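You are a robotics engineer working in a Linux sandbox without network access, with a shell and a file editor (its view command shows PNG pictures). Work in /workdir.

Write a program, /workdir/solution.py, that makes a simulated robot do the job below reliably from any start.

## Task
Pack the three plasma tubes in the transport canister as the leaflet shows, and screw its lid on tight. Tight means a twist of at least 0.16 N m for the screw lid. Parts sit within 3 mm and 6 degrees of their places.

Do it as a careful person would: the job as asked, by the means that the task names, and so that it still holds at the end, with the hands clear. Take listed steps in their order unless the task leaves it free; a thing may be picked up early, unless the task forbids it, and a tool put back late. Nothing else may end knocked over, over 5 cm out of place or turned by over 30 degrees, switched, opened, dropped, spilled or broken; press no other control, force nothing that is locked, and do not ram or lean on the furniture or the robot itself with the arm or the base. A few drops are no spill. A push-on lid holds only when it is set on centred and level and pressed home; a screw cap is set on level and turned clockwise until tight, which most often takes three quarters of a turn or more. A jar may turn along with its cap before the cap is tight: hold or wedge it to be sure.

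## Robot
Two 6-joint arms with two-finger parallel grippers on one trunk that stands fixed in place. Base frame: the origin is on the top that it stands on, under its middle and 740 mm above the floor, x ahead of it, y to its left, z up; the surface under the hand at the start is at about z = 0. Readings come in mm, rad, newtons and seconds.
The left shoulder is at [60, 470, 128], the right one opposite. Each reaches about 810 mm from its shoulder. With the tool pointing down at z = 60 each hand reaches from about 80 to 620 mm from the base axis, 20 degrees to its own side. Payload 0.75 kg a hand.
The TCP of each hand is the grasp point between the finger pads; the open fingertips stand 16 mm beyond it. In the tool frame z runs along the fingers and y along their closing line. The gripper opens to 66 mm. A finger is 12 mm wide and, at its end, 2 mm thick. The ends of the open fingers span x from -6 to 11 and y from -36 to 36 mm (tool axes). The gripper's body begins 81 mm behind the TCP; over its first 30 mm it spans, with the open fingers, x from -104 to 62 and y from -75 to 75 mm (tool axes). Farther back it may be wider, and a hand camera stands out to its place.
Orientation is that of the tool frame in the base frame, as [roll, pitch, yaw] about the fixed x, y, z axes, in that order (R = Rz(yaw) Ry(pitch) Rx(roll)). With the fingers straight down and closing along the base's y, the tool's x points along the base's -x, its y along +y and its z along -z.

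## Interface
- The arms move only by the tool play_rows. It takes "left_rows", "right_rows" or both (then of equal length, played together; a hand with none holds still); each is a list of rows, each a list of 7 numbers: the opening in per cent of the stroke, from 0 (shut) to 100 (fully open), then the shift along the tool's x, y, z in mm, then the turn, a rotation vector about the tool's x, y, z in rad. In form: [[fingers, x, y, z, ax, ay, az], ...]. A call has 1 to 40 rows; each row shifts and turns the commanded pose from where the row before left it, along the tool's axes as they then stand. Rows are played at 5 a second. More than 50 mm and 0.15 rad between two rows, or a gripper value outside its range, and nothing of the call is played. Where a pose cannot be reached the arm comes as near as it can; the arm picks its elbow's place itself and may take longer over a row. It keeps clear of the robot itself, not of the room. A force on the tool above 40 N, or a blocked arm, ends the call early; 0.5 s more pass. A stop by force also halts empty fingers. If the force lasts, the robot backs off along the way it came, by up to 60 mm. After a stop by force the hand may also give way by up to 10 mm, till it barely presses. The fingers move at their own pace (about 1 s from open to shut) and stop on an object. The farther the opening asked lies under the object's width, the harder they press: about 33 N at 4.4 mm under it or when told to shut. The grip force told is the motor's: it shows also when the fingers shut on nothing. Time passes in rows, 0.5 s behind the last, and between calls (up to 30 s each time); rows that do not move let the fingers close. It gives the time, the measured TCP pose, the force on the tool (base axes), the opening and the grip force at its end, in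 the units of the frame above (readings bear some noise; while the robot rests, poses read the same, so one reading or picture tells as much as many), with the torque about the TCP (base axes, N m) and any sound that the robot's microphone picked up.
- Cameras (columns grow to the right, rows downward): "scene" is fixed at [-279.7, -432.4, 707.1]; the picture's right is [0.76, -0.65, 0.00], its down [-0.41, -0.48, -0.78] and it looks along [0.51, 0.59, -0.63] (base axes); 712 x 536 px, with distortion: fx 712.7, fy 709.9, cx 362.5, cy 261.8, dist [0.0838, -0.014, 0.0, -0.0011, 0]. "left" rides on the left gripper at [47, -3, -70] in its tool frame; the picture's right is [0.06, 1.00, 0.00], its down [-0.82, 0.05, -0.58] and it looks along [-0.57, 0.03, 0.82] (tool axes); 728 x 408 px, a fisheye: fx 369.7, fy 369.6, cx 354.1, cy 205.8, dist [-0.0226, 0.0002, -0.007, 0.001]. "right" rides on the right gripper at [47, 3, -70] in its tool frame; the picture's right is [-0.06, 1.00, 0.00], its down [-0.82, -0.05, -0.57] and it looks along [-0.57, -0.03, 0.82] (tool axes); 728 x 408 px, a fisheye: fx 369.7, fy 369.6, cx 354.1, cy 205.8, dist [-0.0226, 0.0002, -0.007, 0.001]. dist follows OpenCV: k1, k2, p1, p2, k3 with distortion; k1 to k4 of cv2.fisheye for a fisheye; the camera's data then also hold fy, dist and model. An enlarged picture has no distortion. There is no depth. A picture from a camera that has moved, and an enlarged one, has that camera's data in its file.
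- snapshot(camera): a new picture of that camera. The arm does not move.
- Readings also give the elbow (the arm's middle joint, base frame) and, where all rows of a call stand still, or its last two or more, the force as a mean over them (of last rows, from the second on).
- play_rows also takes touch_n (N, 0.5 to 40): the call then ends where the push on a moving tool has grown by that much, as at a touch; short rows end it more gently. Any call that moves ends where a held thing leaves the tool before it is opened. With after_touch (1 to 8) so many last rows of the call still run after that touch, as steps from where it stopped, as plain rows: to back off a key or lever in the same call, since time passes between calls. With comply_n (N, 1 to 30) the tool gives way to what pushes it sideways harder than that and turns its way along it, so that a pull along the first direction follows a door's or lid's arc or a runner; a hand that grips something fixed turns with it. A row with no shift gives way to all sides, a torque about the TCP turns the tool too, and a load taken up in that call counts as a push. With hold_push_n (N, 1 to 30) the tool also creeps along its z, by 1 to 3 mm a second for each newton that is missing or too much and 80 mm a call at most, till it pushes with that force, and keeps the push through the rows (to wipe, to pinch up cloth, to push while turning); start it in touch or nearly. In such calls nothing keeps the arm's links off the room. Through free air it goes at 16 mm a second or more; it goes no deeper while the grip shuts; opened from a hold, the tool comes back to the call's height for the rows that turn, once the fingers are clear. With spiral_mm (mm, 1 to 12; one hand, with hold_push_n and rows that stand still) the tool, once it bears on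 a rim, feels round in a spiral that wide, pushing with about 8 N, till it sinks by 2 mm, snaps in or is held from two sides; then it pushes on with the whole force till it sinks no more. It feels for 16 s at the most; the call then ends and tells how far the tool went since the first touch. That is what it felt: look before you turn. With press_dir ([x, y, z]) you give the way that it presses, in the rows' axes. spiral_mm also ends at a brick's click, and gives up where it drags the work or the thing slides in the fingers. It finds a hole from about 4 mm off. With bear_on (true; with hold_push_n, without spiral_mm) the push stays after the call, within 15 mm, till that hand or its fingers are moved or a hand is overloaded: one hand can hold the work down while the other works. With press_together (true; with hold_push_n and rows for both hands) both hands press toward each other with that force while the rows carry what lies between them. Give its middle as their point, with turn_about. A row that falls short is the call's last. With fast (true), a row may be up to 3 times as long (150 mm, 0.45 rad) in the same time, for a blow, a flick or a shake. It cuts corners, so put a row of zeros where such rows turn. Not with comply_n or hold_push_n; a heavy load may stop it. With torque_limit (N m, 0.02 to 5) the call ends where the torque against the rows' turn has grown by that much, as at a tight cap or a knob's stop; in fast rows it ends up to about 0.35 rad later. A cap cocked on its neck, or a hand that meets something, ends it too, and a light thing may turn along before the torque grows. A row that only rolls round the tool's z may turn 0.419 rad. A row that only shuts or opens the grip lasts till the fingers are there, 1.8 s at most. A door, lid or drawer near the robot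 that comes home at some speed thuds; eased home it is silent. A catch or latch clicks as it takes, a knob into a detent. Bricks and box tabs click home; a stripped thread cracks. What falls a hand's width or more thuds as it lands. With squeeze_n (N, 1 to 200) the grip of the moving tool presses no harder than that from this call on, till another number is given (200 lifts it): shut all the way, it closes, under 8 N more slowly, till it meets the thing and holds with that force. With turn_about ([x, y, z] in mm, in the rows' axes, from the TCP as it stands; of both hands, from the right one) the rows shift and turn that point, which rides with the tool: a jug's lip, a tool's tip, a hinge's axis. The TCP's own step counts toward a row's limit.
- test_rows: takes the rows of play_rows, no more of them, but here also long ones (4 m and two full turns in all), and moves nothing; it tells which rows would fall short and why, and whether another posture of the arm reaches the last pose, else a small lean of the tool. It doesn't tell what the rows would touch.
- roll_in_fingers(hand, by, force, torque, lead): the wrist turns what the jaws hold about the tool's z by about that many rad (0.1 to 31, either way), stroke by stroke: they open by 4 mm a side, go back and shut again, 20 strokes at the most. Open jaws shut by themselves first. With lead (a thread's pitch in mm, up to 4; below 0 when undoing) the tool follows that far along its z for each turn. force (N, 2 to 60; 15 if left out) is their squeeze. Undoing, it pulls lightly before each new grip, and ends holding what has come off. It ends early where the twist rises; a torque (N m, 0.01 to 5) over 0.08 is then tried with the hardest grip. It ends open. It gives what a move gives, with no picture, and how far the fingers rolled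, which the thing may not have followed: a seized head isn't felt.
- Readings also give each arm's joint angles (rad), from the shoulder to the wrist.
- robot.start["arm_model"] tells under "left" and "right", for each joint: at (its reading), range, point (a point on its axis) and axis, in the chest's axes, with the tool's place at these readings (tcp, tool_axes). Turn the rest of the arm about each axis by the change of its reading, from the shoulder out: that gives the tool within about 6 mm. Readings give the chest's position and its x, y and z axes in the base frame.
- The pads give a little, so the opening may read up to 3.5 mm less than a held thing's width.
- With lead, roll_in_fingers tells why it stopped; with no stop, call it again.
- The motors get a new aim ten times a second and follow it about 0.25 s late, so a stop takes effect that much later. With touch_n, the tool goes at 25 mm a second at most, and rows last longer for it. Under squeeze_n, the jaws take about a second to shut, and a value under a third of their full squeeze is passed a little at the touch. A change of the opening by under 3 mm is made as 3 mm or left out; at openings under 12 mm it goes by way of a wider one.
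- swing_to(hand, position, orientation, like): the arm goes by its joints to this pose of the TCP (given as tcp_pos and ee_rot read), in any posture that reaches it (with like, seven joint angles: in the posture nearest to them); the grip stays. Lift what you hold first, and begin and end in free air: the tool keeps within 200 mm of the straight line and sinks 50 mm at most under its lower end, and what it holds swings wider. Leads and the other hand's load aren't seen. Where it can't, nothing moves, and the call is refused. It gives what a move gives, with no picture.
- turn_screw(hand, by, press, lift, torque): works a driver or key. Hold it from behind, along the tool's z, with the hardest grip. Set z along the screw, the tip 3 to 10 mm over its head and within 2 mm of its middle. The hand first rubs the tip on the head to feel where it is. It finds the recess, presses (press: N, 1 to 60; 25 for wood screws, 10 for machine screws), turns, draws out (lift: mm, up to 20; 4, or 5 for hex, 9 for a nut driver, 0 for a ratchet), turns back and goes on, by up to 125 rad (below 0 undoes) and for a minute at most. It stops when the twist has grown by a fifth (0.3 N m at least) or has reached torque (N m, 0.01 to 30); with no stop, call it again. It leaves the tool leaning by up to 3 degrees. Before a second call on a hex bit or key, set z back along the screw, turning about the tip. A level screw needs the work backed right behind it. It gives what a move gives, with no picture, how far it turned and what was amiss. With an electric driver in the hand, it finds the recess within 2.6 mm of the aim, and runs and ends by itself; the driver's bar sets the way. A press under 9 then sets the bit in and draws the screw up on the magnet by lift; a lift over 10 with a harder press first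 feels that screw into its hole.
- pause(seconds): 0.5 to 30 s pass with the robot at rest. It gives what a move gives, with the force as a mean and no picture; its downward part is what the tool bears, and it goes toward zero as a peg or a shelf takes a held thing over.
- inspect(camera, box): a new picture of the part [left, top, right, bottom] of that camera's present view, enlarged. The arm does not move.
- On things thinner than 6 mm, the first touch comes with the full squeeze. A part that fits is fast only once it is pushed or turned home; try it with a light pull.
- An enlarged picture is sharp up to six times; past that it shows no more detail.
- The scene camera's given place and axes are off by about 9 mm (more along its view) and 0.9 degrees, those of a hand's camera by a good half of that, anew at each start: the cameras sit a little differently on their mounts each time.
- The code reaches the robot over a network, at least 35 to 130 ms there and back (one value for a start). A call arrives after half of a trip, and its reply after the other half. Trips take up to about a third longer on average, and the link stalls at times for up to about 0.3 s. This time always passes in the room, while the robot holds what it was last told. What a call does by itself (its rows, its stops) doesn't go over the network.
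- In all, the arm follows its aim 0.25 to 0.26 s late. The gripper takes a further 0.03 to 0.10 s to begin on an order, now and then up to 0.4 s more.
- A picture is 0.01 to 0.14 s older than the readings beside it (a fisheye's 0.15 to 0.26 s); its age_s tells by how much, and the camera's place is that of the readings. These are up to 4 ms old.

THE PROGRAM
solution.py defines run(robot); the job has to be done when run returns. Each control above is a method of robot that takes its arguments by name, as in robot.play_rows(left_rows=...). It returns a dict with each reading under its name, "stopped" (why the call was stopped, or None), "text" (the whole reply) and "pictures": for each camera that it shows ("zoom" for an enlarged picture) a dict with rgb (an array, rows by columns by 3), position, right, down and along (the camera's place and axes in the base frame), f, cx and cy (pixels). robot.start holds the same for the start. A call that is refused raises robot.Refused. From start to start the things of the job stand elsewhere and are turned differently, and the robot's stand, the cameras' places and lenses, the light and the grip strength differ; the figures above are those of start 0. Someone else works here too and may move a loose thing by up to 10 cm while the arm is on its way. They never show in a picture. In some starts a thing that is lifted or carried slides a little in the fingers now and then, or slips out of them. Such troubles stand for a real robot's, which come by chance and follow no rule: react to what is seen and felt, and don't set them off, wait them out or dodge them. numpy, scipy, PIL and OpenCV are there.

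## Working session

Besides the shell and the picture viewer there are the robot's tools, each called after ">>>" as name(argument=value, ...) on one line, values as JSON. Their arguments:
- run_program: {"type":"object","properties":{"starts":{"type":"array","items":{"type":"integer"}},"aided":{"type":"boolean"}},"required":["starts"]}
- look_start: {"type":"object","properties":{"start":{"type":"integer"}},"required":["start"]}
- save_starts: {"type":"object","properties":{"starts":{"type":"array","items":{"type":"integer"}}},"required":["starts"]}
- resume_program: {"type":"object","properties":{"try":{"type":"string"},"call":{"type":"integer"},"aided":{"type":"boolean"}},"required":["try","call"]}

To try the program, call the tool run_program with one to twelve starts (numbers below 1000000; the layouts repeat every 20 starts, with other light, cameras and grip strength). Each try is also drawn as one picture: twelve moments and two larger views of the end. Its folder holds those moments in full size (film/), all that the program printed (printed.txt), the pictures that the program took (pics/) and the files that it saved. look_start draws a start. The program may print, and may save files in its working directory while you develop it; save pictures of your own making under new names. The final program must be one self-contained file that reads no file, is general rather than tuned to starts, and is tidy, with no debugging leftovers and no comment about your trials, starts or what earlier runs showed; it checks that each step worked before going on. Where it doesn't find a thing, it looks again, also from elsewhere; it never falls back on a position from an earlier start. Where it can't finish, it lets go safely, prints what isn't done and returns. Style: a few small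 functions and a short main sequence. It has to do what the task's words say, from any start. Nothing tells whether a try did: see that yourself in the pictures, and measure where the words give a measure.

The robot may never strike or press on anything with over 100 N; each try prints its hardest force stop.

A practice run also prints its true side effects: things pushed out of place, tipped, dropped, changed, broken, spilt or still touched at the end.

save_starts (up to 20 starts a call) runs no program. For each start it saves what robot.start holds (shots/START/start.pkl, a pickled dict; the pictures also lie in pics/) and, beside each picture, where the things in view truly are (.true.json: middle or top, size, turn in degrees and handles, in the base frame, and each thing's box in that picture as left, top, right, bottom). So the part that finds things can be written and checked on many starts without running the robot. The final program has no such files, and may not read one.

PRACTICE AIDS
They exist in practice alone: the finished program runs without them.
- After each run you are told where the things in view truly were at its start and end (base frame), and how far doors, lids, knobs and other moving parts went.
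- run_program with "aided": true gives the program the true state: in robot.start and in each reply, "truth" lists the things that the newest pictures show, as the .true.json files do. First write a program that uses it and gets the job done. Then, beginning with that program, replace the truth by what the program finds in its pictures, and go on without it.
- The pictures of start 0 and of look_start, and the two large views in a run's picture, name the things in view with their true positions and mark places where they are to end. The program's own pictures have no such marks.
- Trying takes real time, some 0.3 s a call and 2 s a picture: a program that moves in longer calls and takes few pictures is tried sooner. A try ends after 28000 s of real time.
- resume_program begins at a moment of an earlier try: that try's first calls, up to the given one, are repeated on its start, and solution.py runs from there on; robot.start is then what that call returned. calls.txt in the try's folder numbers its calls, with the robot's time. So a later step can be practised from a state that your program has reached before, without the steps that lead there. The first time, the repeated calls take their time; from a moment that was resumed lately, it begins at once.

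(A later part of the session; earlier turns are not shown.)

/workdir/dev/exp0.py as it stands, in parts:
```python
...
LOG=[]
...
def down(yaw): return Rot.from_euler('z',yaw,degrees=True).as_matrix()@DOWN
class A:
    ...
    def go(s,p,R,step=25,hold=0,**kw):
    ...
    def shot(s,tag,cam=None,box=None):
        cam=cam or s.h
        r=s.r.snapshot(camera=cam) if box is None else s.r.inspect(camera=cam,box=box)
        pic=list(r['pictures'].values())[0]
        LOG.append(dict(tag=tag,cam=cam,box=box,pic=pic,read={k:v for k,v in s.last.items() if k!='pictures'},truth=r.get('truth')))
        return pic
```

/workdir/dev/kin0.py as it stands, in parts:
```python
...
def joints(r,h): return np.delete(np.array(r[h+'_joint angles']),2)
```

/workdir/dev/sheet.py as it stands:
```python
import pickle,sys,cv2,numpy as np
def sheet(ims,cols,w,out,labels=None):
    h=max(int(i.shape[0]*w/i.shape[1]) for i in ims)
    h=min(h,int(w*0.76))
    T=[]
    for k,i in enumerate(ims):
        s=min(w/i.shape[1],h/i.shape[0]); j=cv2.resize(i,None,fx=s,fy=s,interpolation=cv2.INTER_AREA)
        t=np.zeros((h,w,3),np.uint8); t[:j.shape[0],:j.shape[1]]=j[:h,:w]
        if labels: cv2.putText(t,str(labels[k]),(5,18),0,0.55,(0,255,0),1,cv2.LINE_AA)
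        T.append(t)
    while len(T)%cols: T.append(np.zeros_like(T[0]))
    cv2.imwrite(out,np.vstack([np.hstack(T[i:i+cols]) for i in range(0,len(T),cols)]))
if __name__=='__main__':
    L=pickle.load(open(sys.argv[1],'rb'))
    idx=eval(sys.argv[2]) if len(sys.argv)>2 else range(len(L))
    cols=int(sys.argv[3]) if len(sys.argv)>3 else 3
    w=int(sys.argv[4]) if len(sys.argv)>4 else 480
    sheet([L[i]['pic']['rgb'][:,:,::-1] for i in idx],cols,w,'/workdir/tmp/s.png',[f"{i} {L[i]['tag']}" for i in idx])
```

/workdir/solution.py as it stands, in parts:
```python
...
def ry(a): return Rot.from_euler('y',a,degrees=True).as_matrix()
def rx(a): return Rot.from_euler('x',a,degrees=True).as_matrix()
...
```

>>> run_program(starts=[16,10,0], aided=true)

```text
start 16: the program ran to its end; ended at 58 s after 56 calls; force stops 0; side effects: none; picture: runs/007_start16/film.png
truly, at the start (base frame, mm): transport canister middle [140.0, 2.0, 31.0], turned -104.0 degrees; absorbent pad middle [85.0, 229.0, 18.0], turned -82.0 degrees; foam insert middle [269.0, 235.0, 25.0], turned -66.0 degrees; plasma tube middle [95.0, 160.0, 51.0], turned -82.0 degrees; plasma tube middle [135.0, 165.0, 51.0], turned -82.0 degrees; plasma tube middle [174.0, 171.0, 51.0], turned -82.0 degrees; screw lid middle [89.0, -220.0, 41.0], turned -30.0 degrees; canister leaflet middle [383.0, -36.0, 133.0], turned -96.0 degrees; tube board middle [124.0, 204.0, 19.0], turned -82.0 degrees; lid board middle [114.0, -198.0, 7.0], turned -76.0 degrees
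truly, at the end (base frame, mm): transport canister middle [140.0, 2.0, 31.0], turned -104.0 degrees; absorbent pad middle [85.0, 229.0, 18.0], turned -82.0 degrees; foam insert middle [269.0, 235.0, 25.0], turned -66.0 degrees; plasma tube middle [95.0, 160.0, 51.0], turned -82.0 degrees; plasma tube middle [135.0, 165.0, 51.0], turned -82.0 degrees; plasma tube middle [174.0, 171.0, 51.0], turned -82.0 degrees; screw lid middle [89.0, -220.0, 41.0], turned -30.0 degrees; tube board middle [124.0, 204.0, 19.0], turned -82.0 degrees; lid board middle [114.0, -198.0, 7.0], turned -76.0 degrees; canister leaflet middle [383.0, -36.0, 133.0], turned -96.0 degrees
d [130. 100. 160.] err [-0.9 -2.  -9.5] rot [ 1.52 -0.29 -0.09] F [1.9, -15.3, 2.7] q [1.391, 0.108, 0.0, 1.698, -0.009, 1.361, 1.391] None
left cmd [130. 200. 160.] err [ 0.9 -0.5 -4.1] rot [ 0.78 -0.29 -0.09] F [2.8, -12.0, 2.4] q [1.319, -0.22, 0.0, 2.054, -0.009, 1.321, 1.319] None
left cmd [130. 280. 160.] err [ 2.3 -1.  -1.6] rot [ 0.21 -0.52 -0.09] F [3.2, -11.0, 2.5] q [1.218, -0.49, 0.0, 2.272, -0.01, 1.361, 1.218] None
left cmd [130. 200. 160.] err [ 0.2  4.6 -2.1] rot [ 0.26 -0.52 -0.2 ] F [-1.0, 10.1, -3.7] q [1.318, -0.246, 0.0, 2.072, -0.009, 1.318, 1.318] None
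left cmd [130. 200. 160.] err [-0.3  2.2 -0.7] rot [ 0.06 -0.47 -0.18] F [-2.3, 5.9, -2.0] q [1.321, -0.243, 0.0, 2.065, -0.009, 1.319, 0.534] None
left cmd [130. 200. 160.] err [-0.7  1.9 -0.3] rot [ 0.11 -0.49  0.01] F [-1.5, 3.8, -1.2] q [1.325, -0.241, 0.0, 2.061, -0.01, 1.321, -0.246] None
left cmd [130. 100. 160.] err [ 1.2  3.8 -0.4] rot [ 0.11 -0.49 -0.1 ] F [-1.4, 13.1, -4.1] q [1.384, 0.07, 0.0, 1.716, -0.009, 1.358, -0.187] None
left cmd [130. 200. 160.] err [ 0.3 -1.5 -1.9] rot [ 0.98 -0.3  -0.11] F [3.2, -10.5, 3.0] q [1.248, -0.433, 0.0, 2.267, 0.119, 0.995, -0.375] None
left cmd [130. 200. 160.] err [-0.3  2.8 -0.8] rot [ 0.06 -0.79 -0.41] F [-1.4, 9.8, -5.5] q [1.325, -0.244, 0.0, 2.066, -0.014, 1.319, 0.536] None
left cmd [130. 200. 160.] err [-0.2  2.3 -0.3] rot [-0.03 -0.69 -0.61] F [-3.1, 7.0, -1.6] q [1.325, -0.243, 0.0, 2.063, -0.012, 1.319, 1.316] None
left cmd [130. 150. 160.] err [ 1.2  2.5 -0.8] rot [ 0.18 -0.63 -0.11] F [-2.3, 11.0, -4.7] q [1.356, -0.082, 0.0, 1.899, -0.01, 1.326, 2.142] None
left cmd [130. 120. 160.] err [ 1.1  3.5 -0.7] rot [ 0.01 -0.62 -0.1 ] F [-2.0, 11.9, -4.6] q [1.374, 0.005, 0.0, 1.798, -0.01, 1.337, 2.77] None
left cmd [130. 150. 160.] err [-0.4 -1.3 -4.8] rot [ 1.21 -0.69 -0.03] F [2.1, -12.7, 2.9] q [1.328, -0.215, 0.0, 2.072, 0.054, 1.051, 1.304] None
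left cmd [130. 150. 160.] err [0.  2.2 0. ] rot [-0.01 -0.69 -0.09] F [-1.8, 12.9, -4.4] q [1.389, 0.082, 0.0, 1.723, -0.058, 1.593, 1.395] None
left cmd [130. 150. 160.] err [ 0.7 -1.5 -5.8] rot [ 1.52 -0.46 -0.09] F [2.0, -12.8, 2.5] q [1.363, -0.052, 0.0, 1.881, -0.012, 1.335, 1.363] None
left cmd [130. 150. 130.] err [ 1.3 -1.2  4.8] rot [-0.09 -0.8  -0.09] F [0.6, -2.8, 5.3] q [1.361, -0.052, 0.0, 1.95, -0.012, 1.239, 1.361] None
left cmd [130. 150. 160.] err [  0.5   2.1 -10.7] rot [ 1.98 -0.29 -0.03] F [-0.8, 0.3, -7.2] q [1.36, -0.054, 0.0, 1.901, -0.012, 1.328, 1.361] None

start 10: the program ran to its end; ended at 62 s after 56 calls; force stops 0; side effects: none; picture: runs/007_start10/film.png
truly, at the start (base frame, mm): transport canister middle [184.0, 6.0, 31.0], turned -82.0 degrees; absorbent pad middle [77.0, 278.0, 18.0], turned 103.0 degrees; foam insert middle [258.0, 293.0, 25.0], turned 90.0 degrees; plasma tube middle [113.0, 170.0, 51.0], turned -90.0 degrees; plasma tube middle [153.0, 170.0, 51.0], turned -90.0 degrees; plasma tube middle [193.0, 170.0, 51.0], turned -90.0 degrees; screw lid middle [173.0, -202.0, 36.0], turned 42.0 degrees; canister leaflet middle [401.0, -25.0, 133.0], turned -96.0 degrees; lid board middle [98.0, -176.0, 7.0], turned -75.0 degrees; tube board middle [148.0, 210.0, 19.0], turned -90.0 degrees
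truly, at the end (base frame, mm): transport canister middle [184.0, 6.0, 31.0], turned -82.0 degrees; absorbent pad middle [77.0, 278.0, 18.0], turned 103.0 degrees; foam insert middle [258.0, 293.0, 25.0], turned 90.0 degrees; plasma tube middle [113.0, 170.0, 51.0], turned -90.0 degrees; plasma tube middle [153.0, 170.0, 51.0], turned -90.0 degrees; plasma tube middle [193.0, 170.0, 51.0], turned -90.0 degrees; screw lid middle [173.0, -202.0, 36.0], turned 42.0 degrees; tube board middle [148.0, 210.0, 19.0], turned -90.0 degrees; lid board middle [98.0, -176.0, 7.0], turned -75.0 degrees; canister leaflet middle [401.0, -25.0, 133.0], turned -96.0 degrees
45, 1.412] None
left cmd [130. 100. 160.] err [ 0.5 -0.5 -9.2] rot [ 1.29 -0.4   0.04] F [1.5, -12.0, 1.4] q [1.388, 0.101, 0.0, 1.705, -0.01, 1.356, 1.389] None
left cmd [130. 200. 160.] err [ 0.8 -0.1 -4. ] rot [ 0.61 -0.52  0.04] F [0.4, -9.8, 1.8] q [1.323, -0.223, 0.0, 2.058, -0.01, 1.316, 1.325] None
left cmd [130. 280. 160.] err [ 2.3 -3.4 -1.4] rot [ 0.09 -0.57  0.02] F [2.7, -9.1, 1.7] q [1.223, -0.485, 0.0, 2.269, -0.01, 1.356, 1.225] None
left cmd [130. 200. 160.] err [0.3 2.6 0.6] rot [ 0.09 -0.57 -0.09] F [-1.9, 8.2, -1.4] q [1.321, -0.244, 0.0, 2.061, -0.01, 1.323, 1.321] None
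left cmd [130. 200. 160.] err [0.8 1.  0.4] rot [ 0.11 -0.83  0.34] F [0.1, 5.1, -1.3] q [1.323, -0.239, 0.0, 2.058, -0.014, 1.323, 0.546] None
left cmd [130. 200. 160.] err [0.3 0.7 0.2] rot [ 0.12 -0.78  0.18] F [-0.8, 5.3, 0.5] q [1.326, -0.237, 0.0, 2.056, -0.014, 1.321, -0.237] None
left cmd [130. 100. 160.] err [-0.1  2.1  0.8] rot [ 0.17 -0.78  0.01] F [-1.8, 11.0, -4.1] q [1.391, 0.073, 0.0, 1.707, -0.016, 1.363, -0.178] None
left cmd [130. 200. 160.] err [-0.1 -1.4 -2.9] rot [ 0.81 -0.57  0.1 ] F [2.1, -9.3, 2.0] q [1.251, -0.436, 0.0, 2.274, 0.113, 0.984, -0.37] None
left cmd [130. 200. 160.] err [ 0.4  1.8 -0.7] rot [-0.14 -1.   -0.41] F [-2.0, 7.9, -3.6] q [1.325, -0.244, 0.0, 2.066, -0.016, 1.312, 0.538] None
left cmd [130. 200. 160.] err [ 0.   1.3 -0.4] rot [ 0.15 -0.57 -0.26] F [-2.7, 4.8, -3.2] q [1.325, -0.239, 0.0, 2.059, -0.01, 1.319, 1.319] None
left cmd [130. 150. 160.] err [ 1.   2.  -0.4] rot [ 0.01 -0.71 -0.28] F [-1.3, 8.8, -2.8] q [1.358, -0.084, 0.0, 1.899, -0.01, 1.323, 2.142] None
left cmd [130. 120. 160.] err [1.2 1.4 0.3] rot [ 0.12 -0.64 -0.21] F [-1.8, 10.1, -4.7] q [1.375, 0.012, 0.0, 1.785, -0.01, 1.344, 2.77] None
left cmd [130. 150. 160.] err [ 1.3 -1.3 -5.7] rot [ 0.99 -0.57 -0.09] F [0.7, -10.7, 2.0] q [1.321, -0.215, 0.0, 2.075, 0.059, 1.044, 1.293] None
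left cmd [130. 150. 160.] err [1.4 1.2 0.4] rot [-0.13 -0.8   0.09] F [-0.7, 8.4, -2.9] q [1.388, 0.084, 0.0, 1.717, -0.059, 1.593, 1.395] None
left cmd [130. 150. 160.] err [ 0.2 -1.  -6. ] rot [ 1.41 -0.57  0.21] F [1.5, -11.9, 1.9] q [1.365, -0.056, 0.0, 1.885, -0.016, 1.332, 1.372] None
left cmd [130. 150. 130.] err [ 1.4 -0.9  3.2] rot [-0.2  -0.92  0.2 ] F [0.0, -0.3, 5.0] q [1.361, -0.052, 0.0, 1.957, -0.016, 1.23, 1.368] None
left cmd [130. 150. 160.] err [ 0.8  0.8 -8.8] rot [ 1.58 -0.57  0.21] F [0.6, -0.6, -6.6] q [1.361, -0.054, 0.0, 1.895, -0.016, 1.326, 1.368] None

start 0: the program ran to its end; ended at 60 s after 56 calls; force stops 0; side effects: none; picture: runs/007_start0/film.png
truly, at the start (base frame, mm): transport canister middle [179.0, 17.0, 31.0], turned -112.0 degrees; absorbent pad middle [112.0, 249.0, 18.0], turned -91.0 degrees; foam insert middle [262.0, 267.0, 25.0], turned 132.0 degrees; plasma tube middle [110.0, 179.0, 51.0], turned -91.0 degrees; plasma tube middle [150.0, 178.0, 51.0], turned -91.0 degrees; plasma tube middle [190.0, 177.0, 51.0], turned -91.0 degrees; screw lid middle [245.0, -232.0, 30.0], turned 177.0 degrees; canister leaflet middle [429.0, -20.0, 133.0], turned -111.0 degrees; lid board middle [142.0, -187.0, 7.0], turned -99.0 degrees; tube board middle [146.0, 218.0, 19.0], turned -91.0 degrees
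truly, at the end (base frame, mm): transport canister middle [179.0, 17.0, 31.0], turned -112.0 degrees; absorbent pad middle [112.0, 249.0, 18.0], turned -91.0 degrees; foam insert middle [262.0, 267.0, 25.0], turned 132.0 degrees; plasma tube middle [110.0, 179.0, 51.0], turned -91.0 degrees; plasma tube middle [150.0, 178.0, 51.0], turned -91.0 degrees; plasma tube middle [190.0, 177.0, 51.0], turned -91.0 degrees; screw lid middle [245.0, -232.0, 30.0], turned 177.0 degrees; tube board middle [146.0, 218.0, 19.0], turned -91.0 degrees; lid board middle [142.0, -187.0, 7.0], turned -99.0 degrees; canister leaflet middle [429.0, -20.0, 133.0], turned -111.0 degrees
 cmd [130. 100. 160.] err [  0.4  -2.  -10.5] rot [ 1.7 -0.4  0.1] F [2.3, -14.5, 1.4] q [1.391, 0.112, 0.0, 1.696, -0.012, 1.363, 1.395] None
left cmd [130. 200. 160.] err [ 1.  -3.2 -3.9] rot [ 1.01 -0.51  0.1 ] F [1.6, -12.3, 2.0] q [1.325, -0.211, 0.0, 2.044, -0.012, 1.323, 1.33] None
left cmd [130. 280. 160.] err [ 0.1 -3.  -1.8] rot [ 0.38 -0.57  0.09] F [2.5, -10.9, 2.4] q [1.234, -0.485, 0.0, 2.269, -0.012, 1.361, 1.239] None
left cmd [130. 200. 160.] err [ 0.5  0.9 -1.7] rot [ 0.26 -0.69  0.09] F [-1.2, 10.4, -2.5] q [1.323, -0.234, 0.0, 2.058, -0.012, 1.319, 1.326] None
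left cmd [130. 200. 160.] err [ 0.5  0.2 -1.2] rot [ 0.27 -0.59  0.39] F [-0.4, 2.9, -1.4] q [1.323, -0.232, 0.0, 2.056, -0.012, 1.321, 0.548] None
left cmd [130. 200. 160.] err [ 1.2  0.4 -1. ] rot [ 0.34 -0.61 -0.1 ] F [-1.8, 0.8, -0.4] q [1.319, -0.232, 0.0, 2.054, -0.01, 1.321, -0.251] None
left cmd [130. 100. 160.] err [1.5 2.3 0.8] rot [ 0.29 -0.61 -0.22] F [-1.2, 12.2, -5.2] q [1.386, 0.075, 0.0, 1.705, -0.01, 1.365, -0.188] None
left cmd [130. 200. 160.] err [-0.1 -3.3 -3.5] rot [ 1.32 -0.58 -0.07] F [2.7, -10.2, 3.1] q [1.255, -0.424, 0.0, 2.265, 0.11, 0.99, -0.365] None
left cmd [130. 200. 160.] err [-0.3  1.9  0.2] rot [ 0.06 -0.79 -0.41] F [-2.9, 10.3, -4.3] q [1.326, -0.243, 0.0, 2.063, -0.012, 1.321, 0.536] None
left cmd [130. 200. 160.] err [0.4 1.5 0.1] rot [-0.03 -0.69 -0.32] F [-1.0, 4.9, 0.1] q [1.323, -0.241, 0.0, 2.061, -0.012, 1.319, 1.319] None
left cmd [130. 150. 160.] err [ 1.9  1.7 -0.7] rot [-0.15 -0.71  0.01] F [-1.6, 11.3, -3.5] q [1.356, -0.084, 0.0, 1.901, -0.012, 1.319, 2.143] None
left cmd [130. 120. 160.] err [ 2.2  1.5 -0.1] rot [ 0.03 -0.8  -0.33] F [-0.5, 8.7, -2.6] q [1.375, 0.012, 0.0, 1.787, -0.014, 1.34, 2.768] None
left cmd [130. 150. 160.] err [-0.1 -1.3 -5.6] rot [ 1.5  -0.52 -0.31] F [2.3, -11.5, 2.8] q [1.326, -0.211, 0.0, 2.07, 0.058, 1.052, 1.297] None
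left cmd [130. 150. 160.] err [ 0.8  1.4 -0.4] rot [ 0.1  -0.57  0.02] F [-2.0, 12.1, -4.3] q [1.388, 0.084, 0.0, 1.721, -0.056, 1.593, 1.393] None
left cmd [130. 150. 160.] err [ 0.6 -1.7 -7.3] rot [ 1.64 -0.63  0.04] F [1.8, -13.0, 3.0] q [1.363, -0.049, 0.0, 1.885, -0.016, 1.332, 1.367] None
left cmd [130. 150. 130.] err [0.7 0.2 0.3] rot [ 0.09 -0.8   0.03] F [0.4, -3.7, 4.8] q [1.361, -0.049, 0.0, 1.962, -0.016, 1.229, 1.367] None
left cmd [130. 150. 160.] err [  0.6   1.4 -11.7] rot [ 1.87 -0.51  0.1 ] F [-0.3, -1.2, -7.4] q [1.361, -0.051, 0.0, 1.901, -0.014, 1.323, 1.365] None
```

```bash
cd /workdir; grep '^\[' runs/007_start16/printed.txt; python3 dev/sheet.py runs/007_start16/log.pkl "[0,1,2,3,4,7,8,9,10,11,19,21]" 4 380
```

```text
[0, 0, 728, 408] 169.7 363.9 363.9 (728, 728, 3)
[64, 0, 664, 408] 274.0 339.9 367.2 (728, 728, 3)
[150, 0, 560, 408] 502.5 361.8 368.1 (728, 728, 3)
[200, 80, 280, 160] 2715.7 1274.5 1052.4 (728, 728, 3)
[440, 80, 520, 160] 2697.8 -642.6 1054.5 (728, 728, 3)
```

View /workdir/tmp/s.png

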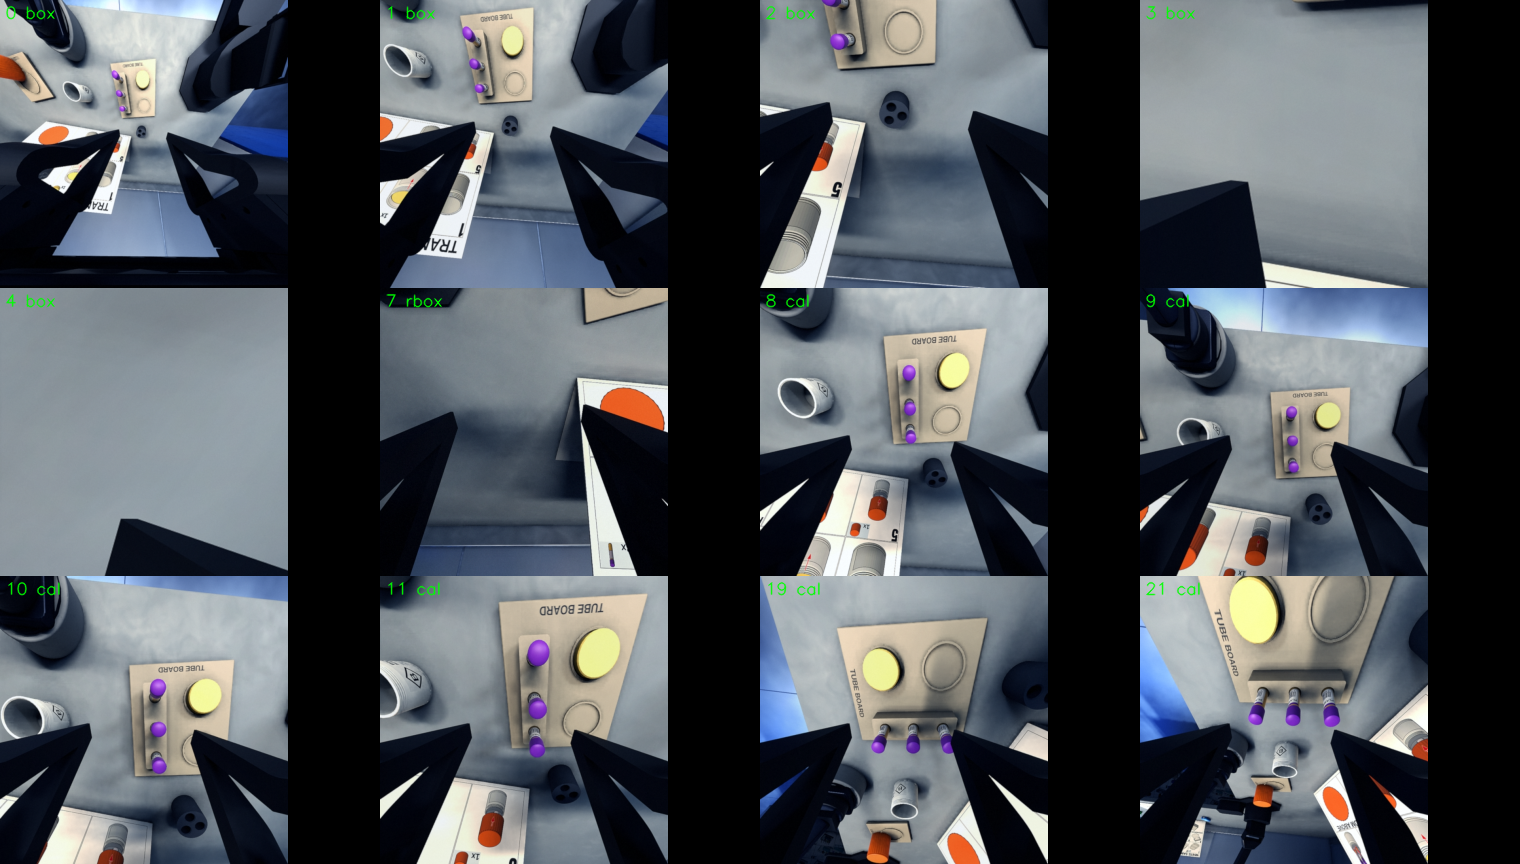

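```bash
cd /workdir; cat > dev/vis0.py <<'EOF'
import numpy as np, cv2
from scipy.spatial.transform import Rotation as Rot
from scipy.optimize import least_squares
def unit(v): return v/np.linalg.norm(v,axis=-1,keepdims=True)
def rot(v): return Rot.from_rotvec(v).as_matrix()
def campose(p):
    U,_,V=np.linalg.svd(np.c_[p['right'],p['down'],p['along']]); return np.array(p['position']),U@V
def proj(p,P): return P[:,:2]/P[:,2:]*p['f']+[p['cx'],p['cy']]
def outline(c,a,r,h,kinds='sil',n=60):
    al=-c@a; w=-c-al*a; dist=np.linalg.norm(w); u=w/dist; v=np.cross(a,u)
    lim=np.arccos(min(1,r/dist)); out=[]
    for s in (1,-1):
        face=s*al>h/2
        if kinds=='top':
            if s==1: ph=np.linspace(-np.pi,np.pi,n,endpoint=False)
            else: continue
        elif face: ph=np.linspace(lim,2*np.pi-lim,n//2)
        else: ph=np.linspace(-lim,lim,n//2)
        rad=np.outer(np.cos(ph),u)+np.outer(np.sin(ph),v)
        out.append((c+r*rad+s*h/2*a,np.cross(a,rad)))
    if kinds!='top':
        for s in (1,-1):
            rad=np.cos(lim)*u+s*np.sin(lim)*v; z=np.linspace(-.4,.4,n//5)*h
            out.append((c+r*rad+np.outer(z,a),np.tile(a,(len(z),1))))
    P=np.vstack([o[0] for o in out]);T=np.vstack([o[1] for o in out])
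    N=unit(np.cross(P,T)); mid=c+(h/2*a if kinds=='top' else 0); N*=np.sign(np.sum(N*(P-mid),1))[:,None]
    return P,N
def maps(rgb):
    f=cv2.GaussianBlur(rgb.astype(np.float32),(0,0),0.8); R,G,B=f[...,0],f[...,1],f[...,2]; S=R+G+B+60
    return dict(pad=(np.minimum(R,G)-B)/S*6,lid=(R-B)/S*2,cap=(np.minimum(R,B)-G)/S*6,foam=-np.log(S),can=np.log(S)*2,board=(R-B)/S*10)
def search(p,m,P,N,w):
    uv=proj(p,P); n=unit(N[:,:2]); s=np.arange(-w,w+.1,.5)
    g=uv[:,None]+n[:,None]*s[None,:,None]
    prof=cv2.remap(m,g[...,0].astype(np.float32),g[...,1].astype(np.float32),cv2.INTER_LINEAR,borderMode=cv2.BORDER_REPLICATE)
    d=prof[:,:-4]-prof[:,4:]; s=s[2:-2]; k=np.clip(np.argmax(d*np.exp(-.5*(s/w)**2),1),1,len(s)-2); i=np.arange(len(k))
    a,b,c=d[i,k-1],d[i,k],d[i,k+1]; off=s[k]+.5*np.clip(.5*(a-c)/np.minimum(a-2*b+c,-1e-9),-1,1)
    H,W=m.shape
    ok=(b>0.08)&(uv[:,0]>3)&(uv[:,0]<W-4)&(uv[:,1]>3)&(uv[:,1]<H-4)&(P[:,2]>10)
    return uv+n*off[:,None],n,ok
EOF
cat > dev/truecam.py <<'EOF'
import sys,pickle,json; sys.path.insert(0,'dev')
from vis0 import *; from kin0 import *
from sheet import sheet
np.set_printoptions(precision=2, suppress=True, linewidth=200)
Z=np.array([0,0,1.])
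def model(truth):
    M=[]
    for t in truth:
        c=np.array(t['centre']);n=t['name']
        if n=='plasma tube': M.append(('cap',np.r_[c[:2],82.],8,18,'sil'))
        if n=='absorbent pad': M.append(('pad',c,22.5,16,'top'))
        if n=='foam insert': M.append(('foam',c,22.5,50,'sil'))
        if n=='transport canister': M.append(('can',c,26.5,62,'top'))
        if n=='tube board': M.append(('board',c,t['yaw'],0,0))
    return M
def pts(M,t,R):
    out=[]
    for k,c,r,h,kind in M:
        if k=='board':
            A=rz(np.radians(r)); P=[];T=[];O=[]
            for d,e,L,W in ((A[:,0],A[:,1],75,85),(A[:,1],A[:,0],85,75)):
                for s in (1,-1):
                    for z in np.linspace(-.9,.9,14): P.append(np.r_[c[:2],10]+s*L*d+z*W*e);T.append(e);O.append(s*d)
            P=(np.array(P)-t)@R;T=np.array(T)@R;O=np.array(O)@R;N=unit(np.cross(P,T));N*=np.sign((N*O).sum(1))[:,None]
            out.append((P,N))
        else: out.append(outline((c-t)@R,Z@R,r,h,kind,30 if k=='cap' else 60))
    return out
def fitcam(p,M,t,R):
    mp=maps(p['rgb']); dark=cv2.dilate((cv2.GaussianBlur(p['rgb'],(0,0),2).max(2)<32).astype(np.uint8),np.ones((9,9)))
    # coarse rotation by grid on colour
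    best=None
    cen=[(k,c) for k,c,*_ in M if k in('cap','pad')]
    bl={k:cv2.GaussianBlur((mp[k]>th).astype(np.float32),(0,0),6) for k,th in (('cap',.5),('pad',.8))}
    for a in np.radians(np.arange(-8,8.1,.4)):
        for b in np.radians(np.arange(-8,8.1,.4)):
            uv=proj(p,(np.array([c for _,c in cen])-t)@(R@rx(a)@ry(b))).astype(int)
            s=sum(bl[k][v,u] for (k,_),(u,v) in zip(cen,uv) if 0<=u<728 and 0<=v<728)
            if best is None or s>best[0]: best=(s,R@rx(a)@ry(b))
    R=best[1]
    for w in (22,16,12,9,6,4,3,3):
        E=[search(p,mp[m[0]],P,N,w) for m,(P,N) in zip(M,pts(M,t,R))]
        e=np.vstack([x[0] for x in E]);n=np.vstack([x[1] for x in E]);ok=np.concatenate([x[2] for x in E])
        ee=np.clip(e,0,727).astype(int); ok&=dark[ee[:,1],ee[:,0]]==0
        def res(x):
            P=np.vstack([a for a,_ in pts(M,t+x[:3]*100,R@rot(x[3:]))]); return ((proj(p,P)-e)*n).sum(1)[ok]
        s=least_squares(res,np.zeros(6),loss='cauchy',f_scale=w/4,max_nfev=8)
        t=t+s.x[:3]*100;R=R@rot(s.x[3:])
    im=p['rgb'][:,:,::-1].copy()
    for u in proj(p,np.vstack([a for a,_ in pts(M,t,R)])):
        if abs(u).max()<2000: cv2.circle(im,tuple(int(x) for x in u),2,(0,0,255),-1)
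    return t,R,np.mean(abs(s.fun)<1.5),im
if __name__=='__main__':
  for st in (16,10,0):
    L=pickle.load(open(f'runs/007_start{st}/log.pkl','rb')); M=model(json.load(open(f'shots/{st}/pics/000_scene.true.json'))['things']); out=[];ims=[]
    for l in L:
        if l['tag']!='cal': continue
        t0,R0_=campose(l['pic']); t,R,q,im=fitcam(l['pic'],M,t0,R0_); ims.append(im)
        out.append(dict(t0=t0,R0=R0_,t=t,R=R,good=q,q=joints(l['read'],'left'),read=l['read']))
        if st==16: print(np.array(l['read']['left_tcp_pos']),'dt',t-t0,'drot',np.degrees(Rot.from_matrix(R@R0_.T).as_rotvec()),round(q,2))
    pickle.dump(out,open(f'tmp/cam{st}.pkl','wb')); sheet(ims[:12],4,380,f'tmp/c{st}.png')
EOF
time python3 dev/truecam.py
```

```text
[148.7 155.2 219.5] dt [0.76 4.84 1.95] drot [-1.26  4.33  1.52] 0.84
[148.6 152.5 219.3] dt [3.01 4.34 4.28] drot [-2.1   4.17  1.89] 0.87
[149.5 151.2 154.7] dt [3.38 3.51 4.28] drot [-2.    4.04  2.74] 0.78
[150.7 149.5 144.6] dt [2.16 5.08 2.68] drot [-1.36  4.3   2.65] 0.78
[131.2 103.6 159. ] dt [2.64 4.8  1.7 ] drot [-0.79  4.33  2.24] 0.83
[131.5  31.9 158.2] dt [3.99 2.21 1.48] drot [0.15 4.23 2.  ] 0.82
[129.1  98.  150.5] dt [3.15 5.26 2.27] drot [-0.86  4.4   2.27] 0.86
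[130.9 199.5 155.9] dt [0.23 6.3  2.46] drot [-1.64  4.21  2.35] 0.75
[132.3 279.  158.4] dt [-1.16  2.97  2.06] drot [-1.53  4.27  2.25] 0.78
[130.2 204.6 157.9] dt [0.24 6.12 2.25] drot [-1.56  4.28  2.35] 0.75
[129.7 202.2 159.3] dt [-0.79  2.34  1.13] drot [-0.61  4.36  2.35] 0.74
[129.3 201.9 159.7] dt [-2.7   1.48 -0.99] drot [-0.09  4.19  2.46] 0.78
[131.2 103.8 159.6] dt [ 1.29  3.56 -0.95] drot [0.   4.68 2.18] 0.73
[130.3 198.5 158.1] dt [-2.18  0.41  0.66] drot [-0.32  4.09  2.34] 0.75
[129.7 202.8 159.2] dt [-0.71  2.47  1.17] drot [-0.59  4.38  2.35] 0.73
[129.8 202.3 159.7] dt [0.27 6.22 2.13] drot [-1.63  4.23  2.29] 0.75
[131.2 152.5 159.2] dt [0.76 5.16 0.92] drot [-0.82  3.72  2.43] 0.77
[131.1 123.5 159.3] dt [0.61 7.85 0.72] drot [-1.07  3.5   2.39] 0.85
[129.6 148.7 155.2] dt [1.84 4.33 1.65] drot [-1.13  4.08  2.47] 0.76
[130.  152.2 160. ] dt [1.75 6.52 2.87] drot [-1.16  4.35  2.44] 0.78
[130.7 148.5 154.2] dt [0.51 4.71 1.91] drot [-0.92  3.99  2.42] 0.76
[131.3 148.8 134.8] dt [1.52 5.67 2.89] drot [-1.26  4.06  2.77] 0.78
[130.5 152.1 149.3] dt [0.56 4.59 2.02] drot [-0.97  3.98  2.52] 0.77
real	0m44.293s
user	0m43.760s
sys	0m0.278s
```

View /workdir/tmp/c16.png

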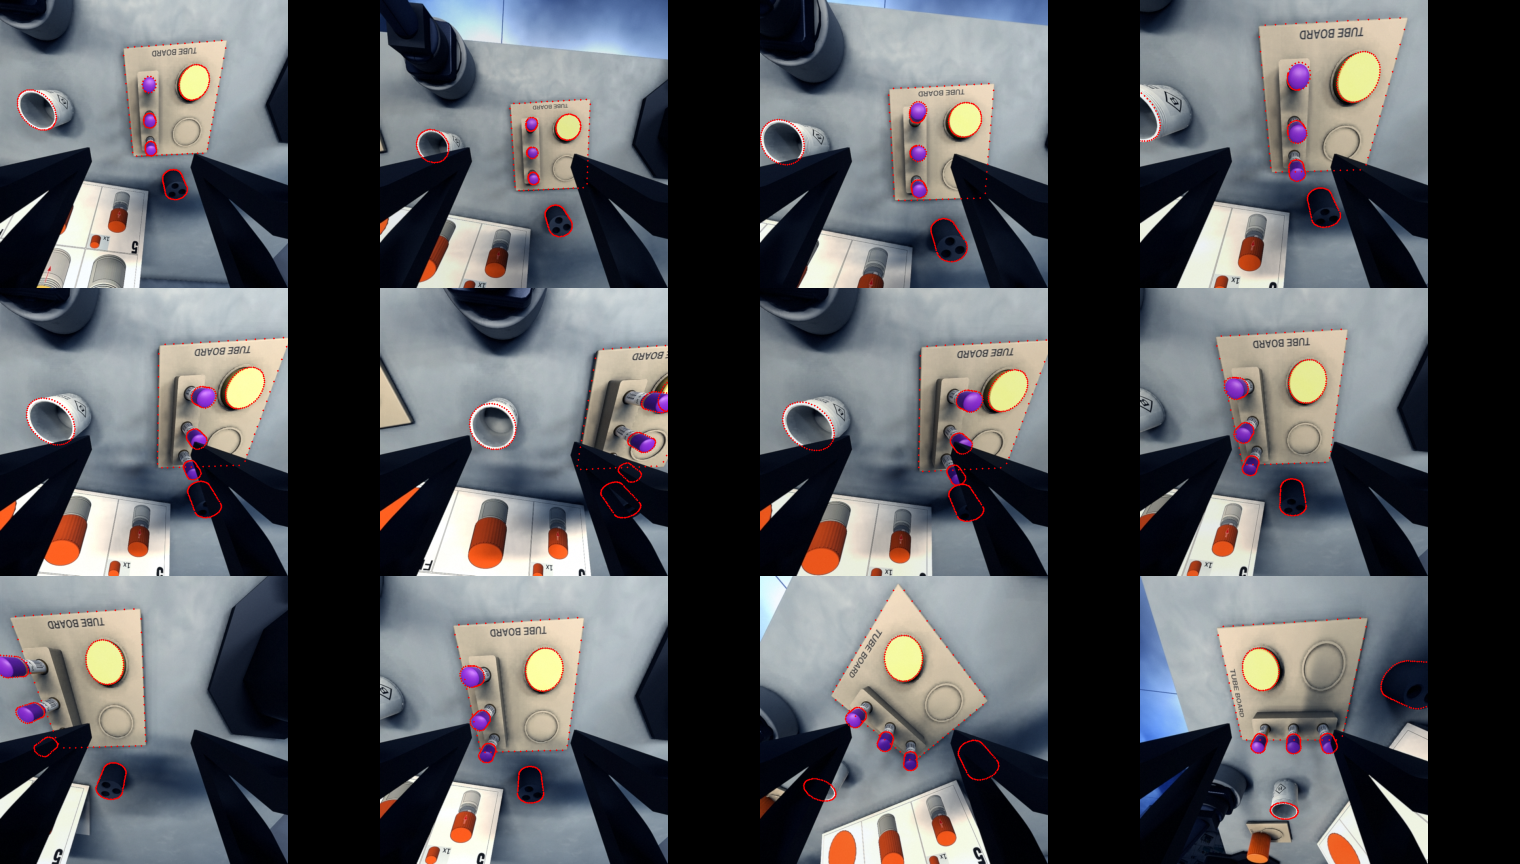

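```bash
cd /workdir; cat > dev/fitkin.py <<'EOF'
import sys,pickle; sys.path.insert(0,'dev')
from vis0 import *; from kin0 import *
np.set_printoptions(precision=2, suppress=True, linewidth=200)
for st in (16,10,0):
    D=[d for d in pickle.load(open(f'tmp/cam{st}.pkl','rb')) if d['good']>0.6]
    for d in D:
        p=np.array(d['read']['left_tcp_pos']);R=Rot.from_euler('xyz',d['read']['left_ee_rot']).as_matrix()
        d['q']=ik('left',p,R); d['mt']=R.T@(d['t0']-p); d['mR']=R.T@d['R0']
    mt=np.mean([d['mt'] for d in D],0); mR=Rot.from_matrix([d['mR'] for d in D]).mean().as_matrix()
    if st==16: print(mt,np.round(mR,4).tolist())
    def res(x,flat=True):
        o=[]
        for d in D:
            p,R=fk('left',d['q']+np.radians(x[:6]))
            o.append(np.r_[p+R@(mt+x[6:9])+x[12:15]-d['t'],np.degrees(Rot.from_matrix(R@rot(np.radians(x[9:12]))@mR@d['R'].T).as_rotvec())*3.5])
        return np.r_[np.ravel(o),x[:6]*.1,x[6:9]*.1,x[9:12]*1,x[12:15]*.3] if flat else np.array(o)/[1,1,1,3.5,3.5,3.5]
    s=least_squares(res,np.zeros(15),loss='soft_l1')
    r=res(s.x,False); print(st,len(D),'off',s.x[:6],'mount',s.x[6:12],'base',s.x[12:],'rms',r.std(0))
    print('  tcp err',np.mean([fk('left',d['q']+np.radians(s.x[:6]))[0]+s.x[12:15]-fk('left',d['q'])[0] for d in D],0), 'drot',np.mean([np.degrees(Rot.from_matrix(d['R']@d['R0'].T).as_rotvec()) for d in D],0))
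    if st==10:
        for d,x in zip(D,r): print('   ',np.array(d['read']['left_tcp_pos']),x)
EOF
python3 dev/fitkin.py
```

```text
[ 46.97  -3.37 -70.06] [[0.0591, -0.8169, -0.5738], [0.9983, 0.0487, 0.0336], [0.0005, -0.5748, 0.8183]]
16 23 off [-1.51 -0.01  0.6   3.98 -0.28 -0.16] mount [-2.07  2.44  1.02  0.5   0.45 -0.02] base [-0.28  2.8   3.02] rms [0.54 1.02 0.38 0.29 0.14 0.06]
  tcp err [-5.29  2.88  0.76] drot [-1.02  4.18  2.33]
10 23 off [-1.08 -0.56  0.01  4.12 -2.98  1.12] mount [-0.93 -4.41 -4.78  0.29  0.48  0.02] base [-11.     3.22   2.11] rms [9.09 8.13 9.9  3.16 0.43 0.43]
  tcp err [-15.51  -8.57   6.28] drot [-3.9   3.49  3.33]
    [149.3 151.2 221.2] [ 0.27 -0.15  1.25 -0.01  0.12 -0.05]
    [150.  150.7 220.7] [-0.06 -0.54  1.9  -0.08  0.11 -0.1 ]
    [151.1 150.5 154.2] [ 0.06 -0.31  0.95 -0.02  0.11  0.03]
    [151.7 149.3 145. ] [ 1.08  1.19 -0.55 -0.32  0.24 -0.13]
    [131.2 101.6 160.1] [ 0.41  0.75  0.04 -0.21  0.03  0.08]
    [132.1  30.2 159.4] [ -5.04  39.66  48.31 -15.41   0.3   -2.05]
    [130.5  99.5 150.8] [ 0.22  0.1  -0.13 -0.17 -0.09  0.16]
    [130.8 199.9 156. ] [ 0.84 -0.46 -0.03  0.18  0.09  0.06]
    [132.3 276.6 158.6] [-0.76  0.26  0.2  -0.1  -0.28  0.1 ]
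    [130.3 202.6 160.6] [ 0.27 -0.09  0.09  0.12  0.09 -0.04]
    [130.8 201.  160.4] [-0.07  0.82 -0.05 -0.22 -0.06  0.09]
    [130.3 200.7 160.2] [-0.41 -0.11  0.1   0.06 -0.12  0.04]
    [129.9 102.1 160.8] [-44.3   -0.58  -2.44   0.21  -1.96  -0.04]
    [129.9 198.6 157.1] [-0.03  0.12 -0.8  -0.18 -0.13  0.01]
    [130.4 201.8 159.3] [-0.21  0.92  0.1  -0.18 -0.08 -0.03]
    [130.  201.3 159.6] [0.56 0.13 0.05 0.11 0.09 0.04]
    [131.  152.  159.6] [-0.73 -0.34 -0.41  0.23 -0.25  0.03]
    [131.2 121.4 160.3] [-0.57 -2.02 -0.2   0.53 -0.28  0.15]
    [131.3 148.7 154.3] [ 0.57 -0.25 -0.72 -0.01  0.01  0.04]
    [131.4 151.2 160.4] [ 0.03 -0.83  0.04  0.35 -0.08  0.07]
    [130.2 149.  154. ] [ 0.34 -0.59 -0.12  0.24  0.13 -0.03]
    [131.4 149.1 133.2] [ 0.61  0.6  -0.65 -0.1  -0.04 -0.05]
    [130.8 150.8 151.2] [ 0.31 -0.38 -0.08  0.17  0.05 -0.03]
0 23 off [ 1.03  0.28  0.02 -3.66  1.7   1.14] mount [-2.36  0.16 -0.89  0.54  0.07 -0.01] base [ 4.73 -2.21  1.8 ] rms [0.48 0.85 0.78 0.23 0.13 0.15]
  tcp err [9.72 4.91 0.43] drot [ 2.39 -2.89 -0.73]
```

```bash
cd /workdir; sed -i 's/^        print(s.h,.cmd.*$/        pass/' dev/exp0.py; cat dev/exp0.py > solution.py; cat >> solution.py <<'EOF'
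def ry(a): return Rot.from_euler('y',a,degrees=True).as_matrix()
def rx(a): return Rot.from_euler('x',a,degrees=True).as_matrix()
def uv(p,P):
    d=np.array(P)-p['position']; return np.array([d@p['right'],d@p['down']])/(d@p['along'])*p['f']+[p['cx'],p['cy']]
def run(robot):
    L=A(robot,'left'); Rr=A(robot,'right')
    Rr.go([250,-450,200],down(-60)); 
    L.go([250,450,200],down(60),hold=2)
    for a in (L,Rr):
        for g in (100,60,20,0):
            a.g=g; a.go(a.p,a.R,hold=6)
            a.shot('tips%d'%g,box=[190,60,530,330])
        a.g=100
    L.go([250,250,200],down(0),hold=2)
    L.go([150,60,150],down(0),hold=2)
    sc=robot.start['pictures']['scene']
    u,v=uv(sc,[150,60,230]); az=np.degrees(np.arctan2(60-sc['position'][1],150-sc['position'][0]))
    for yaw in (az,az-90):
        L.go([150,60,150],down(yaw),hold=2); L.shot('hand','scene',[int(u-100),int(max(v-80,0)),int(u+100),int(v+70)])
    pickle.dump(LOG,open('log.pkl','wb'))
EOF
```

```text
(no output)
```

>>> run_program(starts=[14,19], aided=true)

```text
start 14: the program ran to its end; ended at 37 s after 24 calls; force stops 0; side effects: none; picture: runs/008_start14/film.png
truly, at the start (base frame, mm): transport canister middle [146.0, 59.0, 31.0], turned -87.0 degrees; absorbent pad middle [33.0, 186.0, 17.0], turned 175.0 degrees; foam insert middle [168.0, 372.0, 25.0], turned -3.0 degrees; plasma tube middle [87.0, 193.0, 51.0], turned -84.0 degrees; plasma tube middle [127.0, 197.0, 51.0], turned -84.0 degrees; plasma tube middle [167.0, 201.0, 51.0], turned -84.0 degrees; screw lid middle [54.0, -89.0, 37.0], turned -166.0 degrees; tube board middle [118.0, 236.0, 19.0], turned -84.0 degrees
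truly, at the end (base frame, mm): transport canister middle [146.0, 59.0, 31.0], turned -87.0 degrees; absorbent pad middle [33.0, 186.0, 17.0], turned 175.0 degrees; foam insert middle [168.0, 372.0, 25.0], turned -3.0 degrees; plasma tube middle [87.0, 193.0, 51.0], turned -84.0 degrees; plasma tube middle [127.0, 197.0, 51.0], turned -84.0 degrees; plasma tube middle [167.0, 201.0, 51.0], turned -84.0 degrees; screw lid middle [54.0, -89.0, 37.0], turned -166.0 degrees; tube board middle [118.0, 236.0, 19.0], turned -84.0 degrees; canister leaflet middle [396.0, -6.0, 133.0], turned -93.0 degrees; lid board middle [62.0, -157.0, 7.0], turned -125.0 degrees

start 19: the program ran to its end; ended at 35 s after 24 calls; force stops 0; side effects: none; picture: runs/008_start19/film.png
truly, at the start (base frame, mm): transport canister middle [134.0, 26.0, 31.0], turned -62.0 degrees; absorbent pad middle [7.0, 259.0, 16.0], turned 173.0 degrees; foam insert middle [200.0, 306.0, 25.0], turned 158.0 degrees; plasma tube middle [63.0, 170.0, 51.0], turned -90.0 degrees; plasma tube middle [103.0, 170.0, 51.0], turned -90.0 degrees; plasma tube middle [143.0, 170.0, 51.0], turned -90.0 degrees; screw lid middle [49.0, -191.0, 35.0], turned -135.0 degrees; canister leaflet middle [370.0, 83.0, 133.0], turned -95.0 degrees
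truly, at the end (base frame, mm): transport canister middle [134.0, 26.0, 31.0], turned -62.0 degrees; absorbent pad middle [7.0, 259.0, 16.0], turned 173.0 degrees; foam insert middle [200.0, 306.0, 25.0], turned 158.0 degrees; plasma tube middle [63.0, 170.0, 51.0], turned -90.0 degrees; plasma tube middle [103.0, 170.0, 51.0], turned -90.0 degrees; plasma tube middle [143.0, 170.0, 51.0], turned -90.0 degrees; screw lid middle [49.0, -191.0, 35.0], turned -135.0 degrees; tube board middle [98.0, 210.0, 19.0], turned -90.0 degrees; canister leaflet middle [370.0, 83.0, 133.0], turned -95.0 degrees; lid board middle [127.0, -142.0, 7.0], turned -98.0 degrees
```

```bash
cd /workdir; cat > tmp/h.py <<'EOF'
import sys,pickle; sys.path.insert(0,'dev')
from vis0 import *; from kin0 import *
from sheet import sheet
L=pickle.load(open('runs/008_start14/log.pkl','rb'))
def gam(im): return (255*(im[:,:,::-1]/255.)**0.45).astype(np.uint8)
ims=[]
for l in L[-2:]:
    p=l['pic']; im=gam(p['rgb']).copy(); t,R=campose(p)
    tp=np.array(l['read']['left_tcp_pos']);TR=Rot.from_euler('xyz',l['read']['left_ee_rot']).as_matrix()
    ax=0 if l is L[-1] else 1
    for a in range(-120,121,20):
        for z in range(-220,21,20):
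            P=np.zeros(3);P[ax]=a;P[2]=z
            u=proj(p,((tp+TR@P-t)@R)[None])[0]
            cv2.circle(im,tuple(int(x) for x in u),3 if (a%100==0 and z%100==0) else 1,(0,0,255) if a<=0 else (0,255,255),-1)
    ims.append(im)
a=np.hstack(ims)
b=np.hstack([cv2.resize(gam(L[i]['pic']['rgb']),(712,712))[:520] for i in (0,2)])
cv2.imwrite('tmp/s.png',np.vstack([a,b]))
print({k:v for k,v in L[0]['pic'].items() if k in('f','cx','cy')})
EOF
python3 tmp/h.py
```

```text
{'f': 684.1, 'cx': 348.9, 'cy': 389.7}
```

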